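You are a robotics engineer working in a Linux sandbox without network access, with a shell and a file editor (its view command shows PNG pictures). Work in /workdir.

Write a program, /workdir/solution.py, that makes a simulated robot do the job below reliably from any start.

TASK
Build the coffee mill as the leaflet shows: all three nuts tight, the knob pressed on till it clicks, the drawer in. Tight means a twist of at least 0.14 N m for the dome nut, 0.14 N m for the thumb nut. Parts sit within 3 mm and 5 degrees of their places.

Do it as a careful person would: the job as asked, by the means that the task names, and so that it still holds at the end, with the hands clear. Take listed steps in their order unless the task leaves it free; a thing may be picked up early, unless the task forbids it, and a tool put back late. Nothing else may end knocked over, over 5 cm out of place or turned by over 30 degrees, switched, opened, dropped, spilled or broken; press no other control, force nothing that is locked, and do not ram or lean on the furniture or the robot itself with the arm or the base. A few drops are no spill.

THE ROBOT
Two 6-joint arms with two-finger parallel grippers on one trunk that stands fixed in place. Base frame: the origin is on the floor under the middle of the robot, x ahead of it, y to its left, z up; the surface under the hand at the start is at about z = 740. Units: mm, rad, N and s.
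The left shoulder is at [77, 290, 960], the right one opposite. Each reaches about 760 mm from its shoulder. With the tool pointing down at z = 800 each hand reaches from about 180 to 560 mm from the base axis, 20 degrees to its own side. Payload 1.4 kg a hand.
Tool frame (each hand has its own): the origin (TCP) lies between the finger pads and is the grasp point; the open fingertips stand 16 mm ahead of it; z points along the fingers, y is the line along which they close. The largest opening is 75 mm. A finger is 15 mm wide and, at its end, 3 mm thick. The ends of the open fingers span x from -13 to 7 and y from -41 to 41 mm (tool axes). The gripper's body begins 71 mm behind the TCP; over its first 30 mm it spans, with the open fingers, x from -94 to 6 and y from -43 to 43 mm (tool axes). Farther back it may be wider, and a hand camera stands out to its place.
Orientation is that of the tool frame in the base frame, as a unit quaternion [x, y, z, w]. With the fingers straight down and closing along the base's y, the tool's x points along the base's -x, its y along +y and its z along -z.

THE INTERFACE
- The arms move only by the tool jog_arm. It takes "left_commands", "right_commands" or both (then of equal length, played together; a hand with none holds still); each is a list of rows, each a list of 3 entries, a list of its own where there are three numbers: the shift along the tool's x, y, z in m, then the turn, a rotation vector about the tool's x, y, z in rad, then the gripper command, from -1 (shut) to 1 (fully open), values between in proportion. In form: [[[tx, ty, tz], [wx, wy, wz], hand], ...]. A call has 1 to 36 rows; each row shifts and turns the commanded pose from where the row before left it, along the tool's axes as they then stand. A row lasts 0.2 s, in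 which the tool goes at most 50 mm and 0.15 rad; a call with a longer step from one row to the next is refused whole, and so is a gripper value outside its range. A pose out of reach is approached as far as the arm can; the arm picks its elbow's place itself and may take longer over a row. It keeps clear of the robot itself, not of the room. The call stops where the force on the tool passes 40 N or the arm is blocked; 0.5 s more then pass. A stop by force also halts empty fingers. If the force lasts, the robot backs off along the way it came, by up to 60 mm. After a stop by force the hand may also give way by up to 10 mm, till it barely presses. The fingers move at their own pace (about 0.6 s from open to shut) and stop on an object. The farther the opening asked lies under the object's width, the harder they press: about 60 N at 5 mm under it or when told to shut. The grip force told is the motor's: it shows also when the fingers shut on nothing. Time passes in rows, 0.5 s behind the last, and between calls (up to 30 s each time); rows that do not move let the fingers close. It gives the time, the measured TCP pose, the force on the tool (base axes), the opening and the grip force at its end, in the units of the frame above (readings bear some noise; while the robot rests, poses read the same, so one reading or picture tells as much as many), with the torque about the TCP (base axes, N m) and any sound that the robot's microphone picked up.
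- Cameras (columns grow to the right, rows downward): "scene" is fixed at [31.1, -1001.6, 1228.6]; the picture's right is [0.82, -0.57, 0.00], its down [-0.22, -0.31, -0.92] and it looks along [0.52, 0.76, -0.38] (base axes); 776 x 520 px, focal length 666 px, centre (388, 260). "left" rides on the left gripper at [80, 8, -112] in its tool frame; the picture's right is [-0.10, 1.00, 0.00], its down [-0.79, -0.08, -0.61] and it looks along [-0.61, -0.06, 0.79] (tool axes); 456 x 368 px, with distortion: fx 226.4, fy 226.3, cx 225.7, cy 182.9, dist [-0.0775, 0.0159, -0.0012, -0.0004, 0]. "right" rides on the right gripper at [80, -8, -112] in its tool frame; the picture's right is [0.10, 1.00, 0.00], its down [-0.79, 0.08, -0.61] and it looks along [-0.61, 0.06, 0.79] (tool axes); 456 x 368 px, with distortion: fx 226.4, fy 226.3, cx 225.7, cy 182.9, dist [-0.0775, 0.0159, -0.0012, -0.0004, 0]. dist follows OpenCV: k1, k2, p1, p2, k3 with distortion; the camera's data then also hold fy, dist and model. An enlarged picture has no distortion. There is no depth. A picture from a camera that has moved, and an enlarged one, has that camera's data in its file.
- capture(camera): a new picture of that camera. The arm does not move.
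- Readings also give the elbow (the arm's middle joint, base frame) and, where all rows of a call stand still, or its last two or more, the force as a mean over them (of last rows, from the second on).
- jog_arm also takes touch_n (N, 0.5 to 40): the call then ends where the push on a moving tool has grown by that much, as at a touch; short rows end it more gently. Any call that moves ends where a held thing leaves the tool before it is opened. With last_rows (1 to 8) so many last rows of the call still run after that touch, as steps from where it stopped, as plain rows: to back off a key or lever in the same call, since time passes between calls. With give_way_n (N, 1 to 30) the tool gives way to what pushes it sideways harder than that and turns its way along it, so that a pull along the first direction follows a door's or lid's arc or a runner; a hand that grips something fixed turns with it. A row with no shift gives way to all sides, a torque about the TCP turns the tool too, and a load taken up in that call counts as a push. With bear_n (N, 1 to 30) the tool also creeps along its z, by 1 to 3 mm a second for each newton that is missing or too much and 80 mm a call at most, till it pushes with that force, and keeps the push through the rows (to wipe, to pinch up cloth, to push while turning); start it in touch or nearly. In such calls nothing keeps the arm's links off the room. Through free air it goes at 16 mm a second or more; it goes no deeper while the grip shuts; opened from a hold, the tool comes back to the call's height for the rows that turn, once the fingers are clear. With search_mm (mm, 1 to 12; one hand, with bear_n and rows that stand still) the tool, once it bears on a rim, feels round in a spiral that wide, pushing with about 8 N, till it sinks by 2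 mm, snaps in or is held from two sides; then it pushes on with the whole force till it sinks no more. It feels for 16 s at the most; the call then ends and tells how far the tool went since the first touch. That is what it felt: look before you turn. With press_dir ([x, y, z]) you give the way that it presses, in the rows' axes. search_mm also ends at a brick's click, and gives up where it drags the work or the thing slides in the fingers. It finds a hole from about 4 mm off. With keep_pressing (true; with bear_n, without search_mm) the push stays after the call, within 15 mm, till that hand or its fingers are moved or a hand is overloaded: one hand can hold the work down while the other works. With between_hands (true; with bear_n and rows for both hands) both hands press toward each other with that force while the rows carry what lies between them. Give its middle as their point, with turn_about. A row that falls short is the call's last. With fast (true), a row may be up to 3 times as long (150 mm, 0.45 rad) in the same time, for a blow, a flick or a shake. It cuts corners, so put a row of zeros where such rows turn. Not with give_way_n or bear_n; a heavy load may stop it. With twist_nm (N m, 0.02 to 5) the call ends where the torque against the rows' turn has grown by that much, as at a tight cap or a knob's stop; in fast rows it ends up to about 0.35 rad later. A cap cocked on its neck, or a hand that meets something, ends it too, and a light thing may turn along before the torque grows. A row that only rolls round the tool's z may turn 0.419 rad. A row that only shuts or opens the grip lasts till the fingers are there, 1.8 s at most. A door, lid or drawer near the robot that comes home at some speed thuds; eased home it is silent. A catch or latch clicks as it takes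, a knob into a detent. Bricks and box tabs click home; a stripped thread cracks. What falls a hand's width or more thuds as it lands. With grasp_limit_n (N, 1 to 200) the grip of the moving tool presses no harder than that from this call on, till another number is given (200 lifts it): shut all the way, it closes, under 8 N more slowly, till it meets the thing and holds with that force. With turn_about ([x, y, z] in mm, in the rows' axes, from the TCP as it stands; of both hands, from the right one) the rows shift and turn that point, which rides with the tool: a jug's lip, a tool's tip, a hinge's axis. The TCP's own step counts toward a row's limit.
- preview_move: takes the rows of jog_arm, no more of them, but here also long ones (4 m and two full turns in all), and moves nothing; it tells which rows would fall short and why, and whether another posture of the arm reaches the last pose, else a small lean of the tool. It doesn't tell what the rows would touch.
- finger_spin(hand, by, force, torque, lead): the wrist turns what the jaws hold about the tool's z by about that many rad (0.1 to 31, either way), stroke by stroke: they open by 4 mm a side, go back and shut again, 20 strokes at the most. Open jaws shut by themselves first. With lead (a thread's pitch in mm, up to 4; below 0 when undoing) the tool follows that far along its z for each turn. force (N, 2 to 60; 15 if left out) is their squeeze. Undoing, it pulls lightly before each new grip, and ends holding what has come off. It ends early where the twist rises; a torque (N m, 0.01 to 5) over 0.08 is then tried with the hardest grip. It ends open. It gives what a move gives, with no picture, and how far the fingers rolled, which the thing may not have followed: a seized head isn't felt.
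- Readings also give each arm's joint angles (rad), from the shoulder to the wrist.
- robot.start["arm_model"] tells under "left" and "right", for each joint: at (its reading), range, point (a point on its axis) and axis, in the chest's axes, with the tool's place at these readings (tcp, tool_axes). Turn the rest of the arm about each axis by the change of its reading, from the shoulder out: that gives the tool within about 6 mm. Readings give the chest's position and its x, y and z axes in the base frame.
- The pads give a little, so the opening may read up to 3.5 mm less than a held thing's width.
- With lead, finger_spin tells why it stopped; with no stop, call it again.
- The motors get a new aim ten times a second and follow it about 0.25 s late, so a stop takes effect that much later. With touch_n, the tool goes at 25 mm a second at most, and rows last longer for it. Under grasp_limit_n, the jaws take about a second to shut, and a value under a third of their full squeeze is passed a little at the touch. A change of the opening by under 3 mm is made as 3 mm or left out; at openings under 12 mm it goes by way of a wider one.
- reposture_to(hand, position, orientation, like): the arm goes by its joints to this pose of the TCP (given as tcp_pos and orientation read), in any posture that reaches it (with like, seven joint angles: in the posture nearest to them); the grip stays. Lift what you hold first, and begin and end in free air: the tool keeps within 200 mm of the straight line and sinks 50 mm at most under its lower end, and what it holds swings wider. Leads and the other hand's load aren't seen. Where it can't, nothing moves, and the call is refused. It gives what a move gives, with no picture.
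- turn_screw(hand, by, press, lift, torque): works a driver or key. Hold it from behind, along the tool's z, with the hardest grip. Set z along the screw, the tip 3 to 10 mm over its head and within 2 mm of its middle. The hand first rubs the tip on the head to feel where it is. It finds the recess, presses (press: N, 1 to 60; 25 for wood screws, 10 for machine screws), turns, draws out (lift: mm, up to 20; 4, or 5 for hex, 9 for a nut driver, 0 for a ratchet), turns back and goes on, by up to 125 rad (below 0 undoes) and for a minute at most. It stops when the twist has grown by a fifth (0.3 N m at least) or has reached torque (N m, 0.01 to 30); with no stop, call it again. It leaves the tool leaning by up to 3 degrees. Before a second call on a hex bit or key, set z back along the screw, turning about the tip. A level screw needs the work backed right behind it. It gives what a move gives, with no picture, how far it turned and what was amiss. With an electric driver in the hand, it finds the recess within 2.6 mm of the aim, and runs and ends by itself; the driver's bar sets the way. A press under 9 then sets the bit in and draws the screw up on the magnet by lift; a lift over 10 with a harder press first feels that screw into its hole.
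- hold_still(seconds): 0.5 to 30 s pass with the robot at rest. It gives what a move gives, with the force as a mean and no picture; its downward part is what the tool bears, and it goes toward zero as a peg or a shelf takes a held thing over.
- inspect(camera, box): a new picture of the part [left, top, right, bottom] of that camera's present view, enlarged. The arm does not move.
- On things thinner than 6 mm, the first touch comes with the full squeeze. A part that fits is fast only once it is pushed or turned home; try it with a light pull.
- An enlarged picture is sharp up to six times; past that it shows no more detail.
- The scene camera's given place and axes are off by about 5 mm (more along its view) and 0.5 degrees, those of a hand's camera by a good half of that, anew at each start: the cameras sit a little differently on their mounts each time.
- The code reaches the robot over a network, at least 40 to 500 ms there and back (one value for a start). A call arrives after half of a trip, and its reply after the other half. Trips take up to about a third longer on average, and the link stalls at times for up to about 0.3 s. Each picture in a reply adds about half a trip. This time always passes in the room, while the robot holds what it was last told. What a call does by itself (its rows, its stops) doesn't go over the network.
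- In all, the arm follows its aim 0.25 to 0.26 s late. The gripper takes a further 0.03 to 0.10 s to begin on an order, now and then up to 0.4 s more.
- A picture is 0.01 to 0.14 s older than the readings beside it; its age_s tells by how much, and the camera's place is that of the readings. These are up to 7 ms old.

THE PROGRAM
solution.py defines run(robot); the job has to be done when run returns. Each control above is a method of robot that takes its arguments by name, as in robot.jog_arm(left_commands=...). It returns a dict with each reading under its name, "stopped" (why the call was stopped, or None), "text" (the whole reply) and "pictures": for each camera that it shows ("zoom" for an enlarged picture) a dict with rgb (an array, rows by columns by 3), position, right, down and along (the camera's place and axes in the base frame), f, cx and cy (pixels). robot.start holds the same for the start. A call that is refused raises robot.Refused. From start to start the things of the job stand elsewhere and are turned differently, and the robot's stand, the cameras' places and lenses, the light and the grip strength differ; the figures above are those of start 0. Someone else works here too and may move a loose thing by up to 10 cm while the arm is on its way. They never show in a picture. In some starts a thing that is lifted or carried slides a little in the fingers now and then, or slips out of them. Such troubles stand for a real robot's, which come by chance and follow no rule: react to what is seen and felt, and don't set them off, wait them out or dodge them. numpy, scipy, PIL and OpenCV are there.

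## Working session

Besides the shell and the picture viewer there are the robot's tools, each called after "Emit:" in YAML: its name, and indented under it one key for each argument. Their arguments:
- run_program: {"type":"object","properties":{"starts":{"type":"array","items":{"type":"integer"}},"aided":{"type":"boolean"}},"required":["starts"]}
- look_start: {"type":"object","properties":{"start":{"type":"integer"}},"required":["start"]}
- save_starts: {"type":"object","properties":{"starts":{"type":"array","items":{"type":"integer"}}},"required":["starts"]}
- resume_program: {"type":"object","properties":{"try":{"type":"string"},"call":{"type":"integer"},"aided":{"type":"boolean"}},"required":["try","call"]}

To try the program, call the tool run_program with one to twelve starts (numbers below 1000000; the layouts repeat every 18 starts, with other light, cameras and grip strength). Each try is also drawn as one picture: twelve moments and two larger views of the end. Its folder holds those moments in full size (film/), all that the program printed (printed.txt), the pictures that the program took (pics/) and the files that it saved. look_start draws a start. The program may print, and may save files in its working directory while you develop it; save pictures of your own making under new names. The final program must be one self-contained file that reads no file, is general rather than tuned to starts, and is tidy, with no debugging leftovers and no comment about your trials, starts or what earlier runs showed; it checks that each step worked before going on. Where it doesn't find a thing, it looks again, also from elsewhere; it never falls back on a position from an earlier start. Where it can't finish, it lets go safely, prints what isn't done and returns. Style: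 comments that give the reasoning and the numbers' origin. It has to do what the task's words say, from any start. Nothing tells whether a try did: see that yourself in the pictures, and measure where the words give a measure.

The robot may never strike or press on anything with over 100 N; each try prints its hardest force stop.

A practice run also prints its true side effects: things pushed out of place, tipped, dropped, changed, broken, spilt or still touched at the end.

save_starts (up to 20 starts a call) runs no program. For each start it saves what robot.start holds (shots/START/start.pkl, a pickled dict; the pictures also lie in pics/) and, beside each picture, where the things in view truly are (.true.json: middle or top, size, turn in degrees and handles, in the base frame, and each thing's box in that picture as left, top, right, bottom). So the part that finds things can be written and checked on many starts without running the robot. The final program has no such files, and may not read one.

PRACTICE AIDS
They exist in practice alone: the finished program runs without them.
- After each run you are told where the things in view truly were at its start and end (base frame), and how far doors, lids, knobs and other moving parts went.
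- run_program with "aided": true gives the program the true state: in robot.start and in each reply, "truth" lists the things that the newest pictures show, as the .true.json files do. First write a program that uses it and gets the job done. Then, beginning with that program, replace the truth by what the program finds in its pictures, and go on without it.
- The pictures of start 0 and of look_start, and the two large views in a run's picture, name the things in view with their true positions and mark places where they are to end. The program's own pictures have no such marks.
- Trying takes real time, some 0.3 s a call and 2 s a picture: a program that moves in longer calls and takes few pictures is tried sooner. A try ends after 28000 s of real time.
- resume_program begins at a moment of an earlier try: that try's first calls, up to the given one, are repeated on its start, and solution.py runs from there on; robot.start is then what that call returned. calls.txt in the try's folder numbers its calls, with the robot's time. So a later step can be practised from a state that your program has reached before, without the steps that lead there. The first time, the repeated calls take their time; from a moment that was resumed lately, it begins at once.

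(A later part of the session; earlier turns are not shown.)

```bash
cd /workdir; cat src/50_plan.py src/60_hands.py
```

```text
# ---------------------------------------------------------------------------------------------
# Things, grasps, and room to move
# ---------------------------------------------------------------------------------------------

class Thing:
    seat = None                     # its pose on the box, once it is fitted

    def __init__(self, name, T):
        self.name, self.T = name, T

    @property
    def shape(self):
        return SHAPES[self.name]

    @property
    def middle(self):
        return apply(self.T, self.shape.middle)


LYING = {"spindle": np.radians(95), "knob": np.radians(76)}     # these come to rest on their sides
ALIKE = {"box": 1, "hopper": 2, "crank": 1, "drawer": 1}        # turns that look the same; else round
WEIGHT = {"box": 7.5, "hopper": 2.5, "ring burr": 1.4, "spindle": 0.9, "lid": 1.0, "drawer": 0.8,
          "crank": 0.6, "setting ring": 0.45, "thumb nut": 0.3, "dome nut": 0.35}   # N, as the arm feels them


@lru_cache(maxsize=None)
def resting(name):
    """A part's pose at rest on the plane z = 0, with its middle over the origin."""
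    shape, R = SHAPES[name], rot(EX * LYING.get(name, 0.0))
    lowest = (shape.corners @ R.T)[:, 2].min() if name in LYING else 0.0
    return pose([*-(R @ shape.middle)[:2], -lowest], R)


def turns(count):
    return np.array([pose(R=rot(EZ * 2 * np.pi * k / count)) for k in range(count)])


class Grasp:
    """A hold on a resting part, round the vertical through a point of the part.

    The fingers reach down to the height low, and lean towards the heading (in degrees)."""

    def __init__(self, name, point, low, towards, lean, width, spare=9.0, cost=0.0):
        rest, towards, lean = resting(name), np.radians(towards), np.radians(lean)
        R = hand_axes(towards, lean)
        # This point of the pads has the most pad round it; the finger's corner lies deeper.
        pad = np.array([2 * np.sin(lean), 0, TIP - 3])
        deeper = (6 - abs(pad[0])) * abs(np.sin(lean)) + 3 * np.cos(lean)
        self.T = inv(rest) @ pose([*apply(rest, point)[:2], low + deeper] - R @ pad, R)
        self.name, self.width, self.cost = name, width, cost
        self.opening = min(round(width + 2 * spare), Arm.OPEN)


def round_grasps(name, low, width, leans=(0, 15, 30, 45), best=0):
    return [Grasp(name, (0, 0, 0), low, 0, lean, width, cost=abs(lean - best) / 30) for lean in leans]


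AXIS = (0, 0, 0)
GRASPS = {
    # One finger in the hole and one outside: the box is too wide for the jaws.
    "box": [Grasp("box", 46 * heading(np.radians(side)), TOP - 9, side + way, lean, 55,
                  cost=lean / 45)
            for side in (0, 90, 180, 270) for way in (90, -90) for lean in (0, 15, 30, 40, 48)],
    # Slanting towards the lower end, so that the hand slants from above once the part is upright.
    "spindle": [Grasp("spindle", (0, 0, 98), 1.5, towards, lean, 9.8, cost=abs(lean - 42) / 30)
                for towards, leans in ((90, (0, 20, 35, 45)), (-90, (0, 20, 35, 45))) for lean in leans],
    "knob": [Grasp("knob", (0, 0, 28), 7, towards, lean, 30, cost=abs(lean - 42) / 30)
             for towards, leans in ((-90, (0, 20, 35, 45)), (90, (0, 20, 35, 45))) for lean in leans],
    "ring burr": round_grasps("ring burr", 26.5, 39.2, (-15, 0, 20, 35, 45)),
    "hopper": [Grasp("hopper", AXIS, 49, towards, lean, 20.2, cost=lean / 45)
               for towards in range(0, 180, 30) for lean in (0, 15, 30, 45)],
    "thumb nut": round_grasps("thumb nut", 2.5, 21.5),
    "lid": round_grasps("lid", 5, 31),
    "sleeve": round_grasps("sleeve", 2, 17.8),
    "setting ring": round_grasps("setting ring", 1.5, 34),
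    "dome nut": round_grasps("dome nut", 1.5, 21.5),
    "crank": [Grasp("crank", (30, 0, 0), 1.2, towards, lean, 12, cost=lean / 45)
              for towards in (0, 180) for lean in (0, 15, 30, 45)],
    "drawer": [Grasp("drawer", point, low, towards + way, lean, width, 7, cost=lean / 45)
               for point, low, towards, width in [((0, -4, 0), 30.5, 0, 8), ((46, 45, 0), 20, 90, 4),
                                                  ((-46, 45, 0), 20, 90, 4), ((0, 114, 0), 20, 0, 4)]
               for way in (0, 180) for lean in (0, 15, 30, 45)],
}


class Bench:
    """What stands on the table, and where the hands can go between it."""

    ROOMY = 10.0                    # mm; more room than this makes nothing safer

    def __init__(self, arms):
        self.arms = arms
        self.things = []

    def named(self, name):
        return [thing for thing in self.things if thing.name == name]

    def room(self, shape, T, but=()):
        return min([shape.gap(T, thing.shape, thing.T) for thing in self.things if thing not in but],
                   default=np.inf)

    def solids(self, but=(), looking=None, whole=True):
        """The things and the hands, but for the one that is looking, as (shape, pose)."""
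        return ([(thing.shape, thing.T) for thing in self.things if thing not in but]
                + [(gripper(round(arm.width), whole), arm.T) for arm in self.arms if arm is not looking])

    def headroom(self, arm, tools):
        """The least room round a hand and its load at each pose, also over the table."""
        others = self.solids([arm.held], arm)
        for tool in tools:
            bodies = [(gripper(round(arm.opening), True), tool)]
            if arm.held:
                bodies.append((arm.held.shape, tool @ arm.hold))
            yield min(min(apply(T, shape.knots)[:, 2].min() - TABLE,
                          *(shape.gap(T, *other) for other in others)) for shape, T in bodies)

    def route(self, arm, goal):
        """Joint stations to the goal. Raising the shoulder lifts the hand over what is in the way."""
        least = min(17 + 2 * arm.load, *self.headroom(arm, map(arm.true_pose, (arm.q, goal)))) - 2
        for lifts in sorted(product((0, 0.15, 0.3, 0.5, 0.75), repeat=2), key=sum):
            stations = [arm.q - np.eye(6)[1] * lifts[0], goal - np.eye(6)[1] * lifts[1], goal]
            tools = map(arm.true_pose, arm.sweep_to(stations, 0.6))
            if all(room >= least for room in self.headroom(arm, tools)):
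                return stations
        raise Trouble(f"the {arm.side} hand finds no free way")

    def holds(self, arm, thing, places, grasps, approach):
        """For each grasp that works on the thing at one of the places: its cost and that place.

        The hand has to reach the part there, and also after the shift approach."""
        tools = places[None] @ np.array([grasp.T for grasp in grasps])[:, None]
        before = tools + (pose(approach) - np.eye(4))
        margins = np.minimum(*(arm.chain.margin(arm.chain.solve(T)) for T in (tools, before)))
        # The readings are off by a few degrees, so the joints need that much to spare.
        costs = np.where(margins > 0.07, 0.1 / np.clip(margins, 0.07, 0.35), np.inf)
        costs += 0.1 * np.abs(np.nan_to_num(arm.chain.solve(tools)[..., 5]))
        found = {}
        for grasp, row, poses in zip(grasps, costs, tools):
            hand = gripper(grasp.opening, True)
            best = (np.inf, None)
            for k in np.argsort(row):
                if row[k] >= best[0]:
                    break
                corners = apply(poses[k], hand.knots)[:, 2] - TABLE
                if corners.min() < -1 or corners[hand.knots[:, 2] < -40].min() < 6:
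                    continue
                room = min(self.room(hand, shifted(poses[k], part * approach), [thing])
                           for part in (0, 0.3))
                if room > 1.5 and arm.reaches(poses[k]) and arm.reaches(shifted(poses[k], approach)):
                    cost = row[k] + max(self.ROOMY / room - 1, 0) / 2
                    best = min(best, (cost, places[k]), key=lambda entry: entry[0])
            if best[1] is not None:
                found[grasp] = best
        return found


# ---------------------------------------------------------------------------------------------
# Handling things
# ---------------------------------------------------------------------------------------------

PARK = np.array([-1.3, 0.1, 1.6, 1.4, 1.57, 0])     # an arm swung out to its side
SURVEY = np.array([(-0.8, 0.05, 1.7, 1.45, 1.57, 0.2), (-0.6, 0.65, 1.1, 1.25, 1.45, 0.6),
                   (0, 0.75, 0.95, 1.25, 1.7, -0.5), (0.45, 0.7, 1.0, 1.25, 1.57, 0.2),
                   (0.9, 0.25, 1.6, 1.4, 1.4, 0.4), (0.3, 0.0, 1.75, 1.45, 1.7, -0.6),
                   (0.1, 0.4, 1.4, 1.35, 1.57, 1.4)])
STANDING = np.diag([6, 6, 0, 0, 0, 0.08])[:, [0, 1, 5]]     # how a thing on the table may be off


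class Hands:
    """Both arms, with the eyes that guide them."""

    HOVER = 40 * EZ                 # over a grasp, where the hand stops to look
    ELBOW_ROOM = 50.0               # mm beside the box, for the hand to take a thing there

    def __init__(self, robot):
        self.robot = robot
        self.site = None                # where the mill is built
        self.left, self.right = self.arms = [Arm(robot, side) for side in ("left", "right")]
        self.eyes = Eyes(robot)
        self.bench = Bench(self.arms)

    def survey(self):
        """Look over the table from many places; gives the pictures."""
        for arm in self.arms:
            arm.follow(arm.sweep_to([PARK]))
        self.eyes.scene = View(self.robot.capture(camera="scene")["pictures"]["scene"])
        tiles, shots = self.eyes.scene_tiles(), []
        for arm in self.arms:
            found = False
            for q in SURVEY:
                arm.follow(arm.sweep_to([q]))
                found = found or self.eyes.find_mount(arm)
                shots.append((arm, self.eyes.capture(arm), arm.q, arm.slack))
            arm.follow(arm.sweep_to([PARK]))
        for arm, view, q, slack in shots:
            self.eyes.place(view, arm, nudged(arm.chain.forward(q), arm.drift.error(q, slack)))
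        self.eyes.calibrate(tiles, shots)
        return tiles + [view for _, view, _, _ in shots]

    # Moving

    def travel(self, arm, q):
        stopped = arm.follow(arm.sweep_to(self.bench.route(arm, q), 0.6 if arm.load > 3 else 1))
        self.carry(arm)
        if stopped:
            raise Trouble(f"the {arm.side} arm was stopped on its way ({stopped})")

    def go(self, arm, T):
        for other in self.arms:
            if other is not arm and other.held is None:
                self.park(other)
        arm.bias = np.zeros(6)
        self.travel(arm, arm.angles(T))

    def park(self, arm):
        if abs(arm.q[0] - PARK[0]) > 0.1:
            arm.bias = np.zeros(6)
            self.travel(arm, PARK)

    def slide(self, arm, T, speed=60, **options):
        stopped = arm.follow(arm.line_to(T, speed), **options)
        self.carry(arm)
        return stopped

    def carry(self, arm):
        if arm.held:
            arm.held.T = arm.T @ arm.hold

    def grip(self, arm, opening, **options):
        arm.opening = opening
        arm.play([arm.command] * 3, False, **options)

    # Seeing

    def close_up(self, arm, wide, points):
        return self.eyes.enlarged(arm.side, wide, points, 8)

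    def refit(self, thing, views, freedom, reach, part_of=None):
        """Correct a thing's pose by the views; gives the share of its outline that they bear out."""
        blockers = [(shape, T) for shape, T in self.bench.solids([thing, part_of], whole=False)
                    if shape.distance(T, thing.middle) < 200]
        T, borne = fit(thing.shape, thing.T, views, freedom, reach, blockers)
        self.note("refit", thing, T, borne, views, blockers)
        if borne > 0.3:
            thing.T = T
        return borne

    def note(self, *what):
        pass

    def in_hand(self, arm):
        """How a held thing may be off: the pads centre it, but it may slide and pivot between them."""
        axes = arm.T[:3, :3]
        return np.hstack([np.vstack([axes * [2, 0.4, 2], np.zeros((3, 3))]),
                          lever(axes.T, apply(arm.T, (0, 0, 11)), arm.held.T[:3, 3]) * [0.01, 0.03, 0.01]])

    def watch(self, arm, point, but):
        """Bring the other hand's camera to where it sees the point across the first one's view."""
        other, = (each for each in self.arms if each is not arm)
        other.opening = Arm.OPEN
        home = np.arctan2(*(other.chain.base - point)[1::-1])
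        first = unit((apply(arm.T, arm.mount[:3, 3]) - point)[:2])
        probes = point + block(9, 9, (-6, 10))
        solids, options = self.bench.solids(but, other), []
        for swing, slope, distance in product(np.radians([0, -20, 20, -40, 40]), np.radians([20, 30, 40]),
                                              (270, 330, 390)):
            way = heading(home + swing)
            eye = point + distance * (way * np.cos(slope) + EZ * np.sin(slope))
            # So leaned, the camera looks straight at the point and has much table below it.
            R = hand_axes(home + swing + np.pi, np.radians(53) - slope)
            tool = pose(eye - R @ other.mount[:3, 3], R)
            if other.chain.margin(other.chain.solve(tool)) > 0.15:
                hidden = np.any([shape.hides(T, probes, eye) for shape, T in solids], 0).mean()
                options.append((2 * hidden + (way[:2] @ first) ** 2 + abs(swing) / 4 + slope / 2
                                + distance / 600, tool))
        for _, tool in sorted(options, key=lambda option: option[0]):
            if min(self.bench.headroom(other, [tool])) > 25:
                other.bias = np.zeros(6)
                self.travel(other, other.angles(tool))
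                return other
        return None

    # Picking up and putting down

    def options(self, thing, places, approach, arms, grasps):
        return {(arm, grasp): (cost + grasp.cost / 2, place) for arm in arms
                for grasp, (cost, place) in self.bench.holds(arm, thing, places, grasps, approach).items()}

    @staticmethod
    def best(picks, drops):
        """The cheapest grasp that serves at both ends: cost, arm, grasp, and the two places."""
        return min(((picks[key][0] + drops[key][0], *key, picks[key][1], drops[key][1])
                    for key in picks if key in drops), key=lambda way: way[0], default=None)

    def spots(self, thing):
        """Free places on the table for a thing, the handiest for the left arm first."""
        grid = self.eyes.map.coarse[::4, ::4].reshape(-1, 3)
        size = norm(apply(resting(thing.name), thing.shape.knots)[:, :2]).max()
        reach = norm((grid - self.left.chain.base)[:, :2])
        cost = np.abs(reach - 380) + 0.15 * norm(grid - thing.middle)
        cost[self.eyes.map.inside(grid) < 0.6 * size + 25] = np.inf
        for other in self.bench.things:
            if other is not thing:
                room = other.shape.distance(other.T, grid + [0, 0, 8]) - size
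                cost += np.where(room < 10, np.inf, 2 * np.maximum(45 - room, 0))
        if self.site is not None and thing.name != "box":
            cost[SHAPES["box"].distance(self.site, grid + [0, 0, 8]) < size + self.ELBOW_ROOM] = np.inf
        return grid[[k for k in np.argsort(cost) if cost[k] < np.inf]]

    def relay(self, thing, picks, drops):
        """A way to set a thing down where it can be taken in one of the grasps that drops needs."""
        alike = turns(ALIKE.get(thing.name, 24))
        plain = thing.name not in ALIKE and thing.name not in LYING
        spots = [self.site[:3, 3]] if thing.name == "box" else self.spots(thing)[:120]

        def choice(offers, places):
            found = {}
            for arm in self.arms:
                grasps = sorted((g for a, g in offers if a is arm), key=lambda g: offers[arm, g][0])
                if grasps:
                    found |= self.options(thing, places, self.HOVER, [arm], grasps[:8])
            return found

        ways = []
        for spot in spots:
            for turn in turns(1 if plain else 12):
                places = pose(spot) @ turn @ resting(thing.name) @ alike
                first = self.best(picks, choice(picks, places))
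                second = first and self.best(choice(drops, places), drops)
                if second and self.bench.room(thing.shape, places[0], [thing]) > 8:
                    ways.append((first[0] + second[0], *first[1:]))
            if len(ways) >= (3 if plain else 8):
                break
        return min(ways, key=lambda way: way[0], default=None)

    def fetch(self, thing, goals, approach, arms, grasps=None):
        """Take a thing so that one of the arms can bring it to one of the goals; gives both."""
        grasps = grasps or GRASPS[thing.name]
        for _ in range(6):
            drops = self.options(thing, goals, approach, arms, grasps)
            picks = self.options(thing, thing.T @ turns(ALIKE.get(thing.name, 24)), self.HOVER,
                                 self.arms, GRASPS[thing.name])
            way = self.best(picks, drops)
            direct = way is not None
            way = way or self.relay(thing, picks, drops)
            self.note("plan", thing, len(picks), len(drops), direct, way)
            if way is None:
                raise Trouble(f"no grasp was found for the {thing.name}")
            _, arm, grasp, thing.T, goal = way
            if self.pick(arm, thing, grasp):
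                if direct:
                    return arm, goal
                self.put_down(arm, goal)
        raise Trouble(f"the {thing.name} could not be picked up")

    def move_aside(self, thing):
        picks = self.options(thing, thing.T @ turns(ALIKE.get(thing.name, 24)), self.HOVER,
                             self.arms, GRASPS[thing.name])
        way = self.relay(thing, picks, {(self.left, g): (g.cost, None) for g in GRASPS[thing.name]})
        self.note("plan", thing, len(picks), 0, False, way)
        if way is not None:
            _, arm, grasp, thing.T, goal = way
            if self.pick(arm, thing, grasp):
                self.put_down(arm, goal)

    def take(self, arm, thing, grasp, freedom=STANDING):
        """Close the fingers on a thing; gives whether they hold it as meant."""
        arm.opening, arm.grasp = grasp.opening, grasp
        self.go(arm, shifted(thing.T @ grasp.T, self.HOVER))
        view = self.close_up(arm, self.eyes.look(arm), apply(thing.T, thing.shape.knots))
        if self.refit(thing, [view], freedom, 5) < 0.3:
            raise Trouble(f"the {thing.name} is not where it was")
        tool = thing.T @ grasp.T
        self.slide(arm, shifted(tool, 14 * EZ))
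        arm.settle(shifted(tool, 14 * EZ), 3)
        self.slide(arm, tool, 25)
        arm.settle(tool, 1.3, (0, 0, TIP))
        self.grip(arm, 0)
        self.note("shut", arm, tool)
        if abs(arm.width + 1.8 - grasp.width) > 3:
            self.grip(arm, grasp.opening)
            self.slide(arm, shifted(arm.T, self.HOVER))
            return False
        # The fingers have pushed it to their middle.
        across = arm.T[:3, 1]
        thing.T = shifted(thing.T, across * (across @ (arm.T - tool)[:3, 3]))
        arm.held, arm.hold = thing, inv(arm.T) @ thing.T
        arm.load_point = apply(arm.hold, thing.shape.middle)
        return True

    def pick(self, arm, thing, grasp):
        if not self.take(arm, thing, grasp):
            return False
        above = shifted(arm.T, self.HOVER)
        arm.bear(WEIGHT.get(thing.name, 0.1))
        self.note("borne", arm, above)
        self.slide(arm, above, free=False)
        self.note("lifted", arm, above)
        arm.settle(above, 7, turn=0.06, tries=3)
        return True

    def check_hold(self, arm, views):
        self.carry(arm)
        borne = self.refit(arm.held, views, self.in_hand(arm), 3)
        arm.hold = inv(arm.T) @ arm.held.T
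        return borne

    def put_down(self, arm, goal):
        thing = arm.held
        self.go(arm, shifted(goal @ inv(arm.hold), self.HOVER))
        self.eyes.look(arm)
        tool = goal @ inv(arm.hold)
        self.slide(arm, shifted(tool, 8 * EZ), free=False)
        arm.settle(shifted(tool, 8 * EZ), 3)
        self.slide(arm, shifted(tool, -1 * EZ), 20, free=False)
        self.note("down", arm, tool)
        self.release(arm)
        thing.T = shifted(goal, (thing.T - goal)[:3, 3] * [1, 1, 0])
        self.slide(arm, shifted(arm.T, self.HOVER))
        wide = self.eyes.look(arm)
        self.refit(thing, [wide], STANDING, 6)

    def release(self, arm):
        arm.bear(0)
        self.carry(arm)
        self.grip(arm, arm.grasp.opening)
        arm.held = None
```

```bash
cd /workdir; cat src/68_seats.py src/70_job.py src/72_mill.py; cat dev/common.py dev/session.py dev/rec.py dev/e8.py dev/b.sh dev/o.sh
```

```text
# ---------------------------------------------------------------------------------------------
# The finished mill: heights over the table
# ---------------------------------------------------------------------------------------------

SEATS = {"spindle": 50.5, "ring burr": 67.2, "hopper": TOP, "thumb nut": 96.0, "lid": 132.6,
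         "sleeve": 151.0, "setting ring": 163.0, "crank": 171.0, "dome nut": 179.0, "knob": 179.0}
SPINDLE_TOP = 185.0
STUD_TOP = 104.0
SHOULDERS = 16.0                    # under its tip the spindle steps out twice within so many mm
BOSS = 32.5                         # where the hopper's bore begins, over its foot


def seats_of(name, count=24, yaw=0.0):
    return pose(SEATS[name] * EZ, rot(EZ * yaw)) @ turns(count)


# ---------------------------------------------------------------------------------------------
# The job
# ---------------------------------------------------------------------------------------------

class Job(Hands):
    """The leaflet's steps. The left hand builds; the right one passes things, watches and holds."""

    def part(self, name):
        return min(self.bench.named(name), key=lambda thing: thing.seat is not None)

    def in_the_way(self, site):
        box = SHAPES["box"]
        return [thing for thing in self.bench.things if thing.name != "box"
                and box.gap(site, thing.shape, thing.T) < (5 if thing.name == "stand" else 0.7 * self.ELBOW_ROOM)]

    def choose_site(self):
        """Near enough to spin the nuts from straight above, with both studs equally far away."""
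        options, base = [], self.left.chain.base
        for reach, bearing in product(range(330, 411, 10), np.radians(range(-50, 11, 3))):
            site = upright(*(base + reach * heading(bearing))[:2], TABLE, bearing - 3 * np.pi / 4)
            if self.eyes.map.inside(apply(site, block(75, 75, [0]))).min() < 8:
                continue
            things = self.in_the_way(site)
            if not any(thing.name == "stand" for thing in things):
                options.append((len(things) + max(reach - 380, 0) / 12 + abs(reach - 365) / 100
                                + max(site[1, 3] - 130, 0) / 50, site))
        if not options:
            raise Trouble("there is no room for the mill within reach")
        return min(options, key=lambda option: option[0])[1]

    def set_box(self):
        box = self.part("box")
        self.site = self.choose_site()
        self.note("site", self.site, [thing.name for thing in self.in_the_way(self.site)])
        for _ in range(3):
            for thing in self.in_the_way(self.site):
                self.move_aside(thing)
        if self.in_the_way(self.site):
            raise Trouble("no room could be made for the mill")
        self.put_down(*self.fetch(box, self.site[None], self.HOVER, self.arms))
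        self.site = box.T

    # Measuring the mill

    def two_views(self, watcher, points):
        """Enlarged pictures of the points from the left hand and from the watching one."""
        wides = [(arm, self.eyes.look(arm)) for arm in (self.left, watcher) if arm]
        self.note("located", [wide.located for _, wide in wides])
        self.carry(self.left)
        return [self.close_up(arm, wide, points) for arm, wide in wides if wide.located or arm is self.left]

    def find_mill(self, watcher):
        box = self.part("box")
        self.refit(box, self.two_views(watcher, apply(box.T, box.shape.knots)), STANDING, 6)
        for thing in self.bench.things:
            if thing.seat is not None:
                thing.T = box.T @ thing.seat

    def fitted(self, thing):
        thing.seat = inv(self.part("box").T) @ thing.T

    def spindle_tip(self, views=()):
        """The spindle's pin stays in its bearing, but it may lean."""
        spindle = self.part("spindle")
        if views:
            self.refit(spindle, views, np.eye(6)[:, 3:5] * 0.02, 5)
            self.fitted(spindle)
        return apply(spindle.T, (0, 0, SPINDLE_TOP - SEATS["spindle"]))

    # Fitting a part

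    def bring(self, thing, seats, rise, grasps=None):
        """Fetch a part and hold it a little more than rise over one of its seats on the box.

        Gives its goal there, and the hand that watches."""
        box, arm = self.part("box"), self.left
        _, goal = self.fetch(thing, box.T @ seats, (rise + 8) * EZ, [arm], grasps)
        seat = inv(box.T) @ goal
        self.go(arm, self.over(goal, rise + 12))
        watcher = self.watch(arm, goal[:3, 3] + rise * EZ, [thing])
        self.find_mill(watcher)
        return box.T @ seat, watcher

    def over(self, goal, rise):
        """The left tool's pose that has the held part so high over the goal."""
        return shifted(goal, rise * EZ) @ inv(self.left.hold)

    def measure(self, watcher, *points):
        """See how the part sits in the fingers; gives the views, which also show the points."""
        arm = self.left
        views = self.two_views(watcher, np.vstack([apply(arm.held.T, arm.held.shape.knots), *points]))
        self.check_hold(arm, views)
        return views

    def enter(self, goal, rise, depth, mouth=0.0, turn=0.02):
        """Lower the held part through a narrow place, which it meets so high over the goal."""
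        arm = self.left
        point = apply(arm.hold, (0, 0, mouth))
        self.slide(arm, self.over(goal, rise + 5), 40, free=False)
        self.eyes.look(arm)
        arm.settle(self.over(goal, rise + 2.5), 0.7, point, turn)
        self.note("before", arm, self.over(goal, rise))
        inside = self.over(goal, rise - depth)
        for radius in (2, 3.5, None):
            if arm.creep(inside, point, 1.3 * turn):
                self.carry(arm)
                self.note("inside", arm, inside)
                return
            self.note("stuck", arm, inside)
            if radius:
                self.wiggle(shifted(inside, (arm.T - inside)[2, 3] * EZ), radius)
        self.carry(arm)
        raise Trouble(f"the {arm.held.name} does not go in")

    def wiggle(self, tool, radius):
        """Feel for the hole in a small circle, pressing lightly."""
        arm, weight = self.left, self.left.load
        arm.bear(weight - 2.5)
        arm.follow([arm.angles(shifted(tool, radius * heading(angle) * (angle < 7)), 0.0)
                    for angle in np.arange(0, 8, 0.7)], free=False)
        arm.bear(weight)

    def set_home(self, goal, watcher, rise):
        """Press the held part onto its seat, leave it there, and see that it sits right."""
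        arm, thing = self.left, self.left.held
        self.slide(arm, self.over(goal, 0), 30, free=False)
        arm.bear(-4)
        self.note("pressed", arm, self.over(goal, 0))
        self.measure(watcher)
        self.note("seat", inv(goal) @ thing.T)
        if abs(thing.T[2, 3] - goal[2, 3]) > 2:
            raise Trouble(f"the {thing.name} does not reach its seat")
        self.leave(goal, watcher, rise)

    def leave(self, goal, watcher, rise):
        arm, thing = self.left, self.left.held
        self.release(arm)
        self.slide(arm, shifted(arm.T, (rise + 8) * EZ))
        views = self.two_views(watcher, apply(thing.T, thing.shape.knots))
        self.refit(thing, views, np.diag([1, 1, 2, 0.02, 0.02, 0.02]), 4)
        self.note("left", inv(goal) @ thing.T, inv(self.part("box").T) @ thing.T)
        self.fitted(thing)
        return views

    def set_spindle(self):
        clear = TOP - SEATS["spindle"] + 5
        goal, watcher = self.bring(self.part("spindle"), seats_of("spindle"), clear)
        self.measure(watcher)
        self.enter(goal, 7, 5)          # the pin is 7 mm long
        self.set_home(goal, watcher, clear + 12)

    def over_spindle(self, name, seats, grasps=None):
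        """Bring a part over the spindle's tip; gives its goal, that goal in line with the tip, and the watcher."""
        clear = SPINDLE_TOP - SEATS[name]
        goal, watcher = self.bring(self.part(name), seats, clear, grasps)
        tip = self.spindle_tip(self.measure(watcher, self.spindle_tip() - 25 * EZ))
        return goal, shifted(goal, (tip - goal[:3, 3]) * [1, 1, 0]), watcher

    def set_burr(self):
        goal, in_line, watcher = self.over_spindle("ring burr", seats_of("ring burr"))
        clear = SPINDLE_TOP - SEATS["ring burr"]
        self.slide(self.left, self.over(in_line, clear + 5))
        self.slide(self.left, self.over(in_line, clear - 35))
        self.enter(goal, TOP - SEATS["ring burr"], 5)
        self.set_home(goal, watcher, clear)

    def set_hopper(self):
        goal, in_line, watcher = self.over_spindle("hopper", seats_of("hopper", 2, np.pi / 4))
        clear = SPINDLE_TOP - SEATS["hopper"]
        self.enter(in_line, clear - BOSS, SHOULDERS, BOSS)
        self.enter(goal, STUD_TOP - TOP, 4, turn=0.007)
        self.set_home(goal, watcher, clear)

    def slip_on(self, name):
        goal, in_line, watcher = self.over_spindle(name, seats_of(name))
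        clear = SPINDLE_TOP - SEATS[name]
        self.enter(in_line, clear, SHOULDERS)
        self.set_home(goal, watcher, clear)
def seed(job, views):
    things = truth_things(job.robot.start['truth'])
    for th in things:
        vs = sorted([v for v in views if v.dist is not None and v.shows(v.project(th.middle), 15)], key=lambda v: norm(v.eye - th.middle))[:3]
        starts = [shifted(th.T, (dx, dy, 0)) for dx in (-6, 6) for dy in (-6, 6)]
        if th.name == 'knob': starts = [upright(*th.middle[:2], TABLE, a) @ resting('knob') for a in np.arange(12) * np.pi / 6]
        if th.name == 'box':
            starts = [shifted(T, (0, 0, TABLE - T[2, 3])) for T in starts]
        bl = [(o.shape, o.T) for o in things if o is not th and o.name in ('box', 'drawer', 'hopper')]
        if not vs: dbg('unseen', th.name); continue
        if th.name != 'knob': starts = [upright(*apply(T, th.shape.middle)[:2], TABLE, yaw_of(T)) @ resting(th.name) for T in starts]
        T, sc = max((fit(th.shape, T, vs, STANDING, 8, bl) for T in starts), key=lambda e: e[1]); th.T = T
    b = [t for t in things if t.name == 'box'][0]; c = b.T[:3, 3] + (0, 140, 0)
    vs = sorted([v for v in views if v.dist is not None and v.shows(v.project(c), 15)], key=lambda v: norm(v.eye - c))[:3]
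    T, sc = max((fit(SHAPES['stand'], upright(c[0] + dx, c[1] + dy), vs, STANDING, 12, [(b.shape, b.T)]) for dx in range(-100, 101, 20) for dy in range(-60, 41, 20)), key=lambda e: e[1])
    dbg('stand', show(T), sc); things.append(Thing('stand', T))
    job.bench.things = things
def _note(self, kind, *a):
    t = f'[{self.robot.n} {self.robot.t:.0f}s]'
    if kind == 'refit':
        th, T, borne, views, bl = a; dbg(t, 'refit', th.name, round(borne, 2), diff(th.T, T), 'at', show(T), 'snap', _SN[0] + 1)
        for v in views: snap(v, [(th.shape, T)], th.name, blockers=bl)
    elif kind == 'plan':
        th, np_, nd, direct, way = a
        dbg(t, 'plan', th.name, np_, nd, 'direct' if direct else 'relay', way and (round(way[0], 2), way[1].side, GRASPS[th.name].index(way[2]), show(way[3]), '->', show(way[4])), 'cpu', round(_time.process_time()))
    elif a and isinstance(a[0], Arm): dbg(t, kind, a[0].side, diff(a[1], a[0].T), 'F', a[0].force, 'w', a[0].width, extra(a[0].reply)[:200], *a[2:])
    else: dbg(t, kind, *[show(x) if np.shape(x) == (4, 4) else x for x in a])
Hands.note = _note
def run(robot):
    import traceback
    robot = Recorder(robot); got = resumed(robot)
    try:
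        if got: job, label = got
        else:
            job = Job(robot); views = job.survey(); seed(job, views); label = 'surveyed'; checkpoint(job, label)
        names = ['surveyed'] + [n for n, _ in STEPS]
        for n, f in STEPS[names.index(label):]:
            f(job); checkpoint(job, n)
    except Exception: dbg(traceback.format_exc())
    finally:
        pickle.dump(robot.log, open('log.pkl', 'wb'))
# ---- development only: checkpoints ----
import types, io, glob, os
_mod = types.ModuleType('millmod'); _mod.__dict__.update(globals()); _sys.modules['millmod'] = _mod
for _k, _v in list(globals().items()):
    if isinstance(_v, type) and _v.__module__ in (globals().get('__name__'), 'builtins') and _k[0] != '_' and _v.__qualname__ == _k and _k not in dir(__import__('builtins')):
        _v.__module__ = 'millmod'
class _P(pickle.Pickler):
    def persistent_id(s, o):
        if isinstance(o, Recorder): return ('robot',)
        if isinstance(o, Shape):
            for k, v in SHAPES.items():
                if v is o: return ('shape', k)
        if isinstance(o, View): o.cache = {}
        return None
def loads_state(f, robot=None):
    class U(pickle.Unpickler):
        def persistent_load(s, p): return robot if p[0] == 'robot' else SHAPES[p[1]]
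    return U(open(f, 'rb')).load()
def checkpoint(job, label):
    r = job.robot; r.hold_still(seconds=0.5)
    _P(open(f'ck_{r.n:04d}_{label.replace(" ", "_")}.pkl', 'wb')).dump((job, r.n, r.t))
    dbg(f'== checkpoint {label}: call {r.n} t={r.t} cpu={_time.process_time():.0f}')
def resumed(robot):
    """the checkpoint whose readings match this start, if it is a resumed try"""
    if robot.start['time'] < 1: return None
    me = os.path.basename(os.getcwd()).split('start')[-1]
    for f in sorted(glob.glob(f'/workdir/runs/*_start{me}/ck_*.pkl'), reverse=True):
        idx = open(os.path.dirname(f) + '/out.txt').read()
        n = int(os.path.basename(f)[3:7])
        ts = [float(l.split('t=')[1].split()[0]) for l in idx.split('\n') if l.startswith('== checkpoint') and f'call {n} ' in l]
        if ts and -0.06 < robot.start['time'] - ts[0] < (0.06 if '_start' in f and int(f.split('/')[-2][:3]) > 14 else 1.5):
            job, robot.n, robot.t = loads_state(f, robot); dbg('resumed from', f); return job, os.path.basename(f)[8:-4].replace('_', ' ')
    raise RuntimeError(f'no checkpoint for {robot.start["time"]}')
_SN = [0]
def snap(view, items, label, scale=2, blockers=()):
    im = cv2.resize((255 * (view.rgb / 255.) ** 0.8).astype(np.uint8), None, fx=scale, fy=scale, interpolation=cv2.INTER_CUBIC)
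    for sh, T in items:
        p, _ = sh.outline(T, view, blockers, count=250)
        if len(p) == 0: continue
        for x, y in np.rint((view.project(apply(T, p)) + 0.5) * scale - 0.5).astype(int): im[max(y - 1, 0):y + 1, max(x - 1, 0):x + 1] = (0, 255, 0)
    _SN[0] += 1; os.makedirs('snaps', exist_ok=True)
    cv2.imwrite(f'snaps/{_SN[0]:03d}_{label.replace(" ", "_")}.jpg', im[..., ::-1])
def show(T): return np.r_[T[:3, 3], np.degrees([yaw_of(T), tilt_of(T)])]
def diff(A, B): return change_between(A, B) * [1, 1, 1, 57.3, 57.3, 57.3]
TRUTH_NAMES = {'mill box': 'box', 'burr spindle': 'spindle', 'ring burr': 'ring burr', 'mill hopper': 'hopper', 'hopper lid': 'lid', 'spacer sleeve': 'sleeve', 'grind setting ring': 'setting ring', 'mill crank': 'crank', 'grounds drawer': 'drawer', 'thumb nut': 'thumb nut', 'dome nut': 'dome nut', 'crank knob': 'knob'}
def truth_things(truth):
    out = []
    for t in truth:
        n = TRUTH_NAMES.get(t['name'])
        if n is None or 'centre' not in t or any(o.name == n and norm(o.middle - t['centre']) < 3 for o in out): continue
        R = rot(EZ * np.radians(t['yaw'])) @ rot(EX * np.radians(t['tilt']))
        out.append(Thing(n, pose(np.array(t['centre']) - R @ SHAPES[n].middle, R)))
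    return out
# ---- development only ----
import pickle, time as _time, sys as _sys
np.set_printoptions(precision=2, suppress=True, linewidth=200)
_OUT = None
def dbg(*a):
    global _OUT
    if _OUT is None: _OUT = open('out.txt', 'w')
    print(*a, file=_OUT, flush=True)
_KEYS = ('time', 'chest', 'tcp_pos', 'orientation', 'wrist_', 'grip_width', 'grasp_force', 'joint angles', 'elbow', 'mean force', 'joints allow')
def extra(r):
    return ' | '.join(l for l in r['text'].split('\n') if not any(k in l[:28] for k in _KEYS))
class Recorder:
    def __init__(s, robot):
        s.robot = robot; s.start = robot.start; s.Refused = robot.Refused; s.n = 0; s.log = []; s.t = 0
    def __getattr__(s, name):
        f = getattr(s.robot, name)
        def call(**k):
            s.n += 1
            r = f(**k)
            s.t = r.get('time', s.t)
            s.log.append((s.n, name, k, {a: b for a, b in r.items() if a != 'pictures'}))
            return r
        return call
def strip(v):
    import copy
    v = copy.copy(v); v.cache = {}
    return dict(v.__dict__)
from functools import partial
STEPS = [('box', Job.set_box), ('spindle', Job.set_spindle), ('burr', Job.set_burr), ('hopper', Job.set_hopper)] + [(n, partial(Job.slip_on, name=n)) for n in ('lid', 'sleeve', 'setting ring')]
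cd /workdir; python dev/build.py dev/rec.py dev/session.py dev/common.py dev/$1.py && python -m pyflakes solution.py 2>/dev/null | head; python -c "import solution"
# o.sh RUN [lines]: the tails of a run's logs, without traceback noise
for f in /workdir/runs/$1_start*/out.txt; do echo "#### $f"; grep -v -e '^ *[~^]*$' -e 'located \[True, True\]' -e '^    ' $f | sed 's/np.float64//; s/array//g; s/  */ /g; s/File "solution.py", //' | tail -${2:-30} | cut -c1-${3:-170}; done
```

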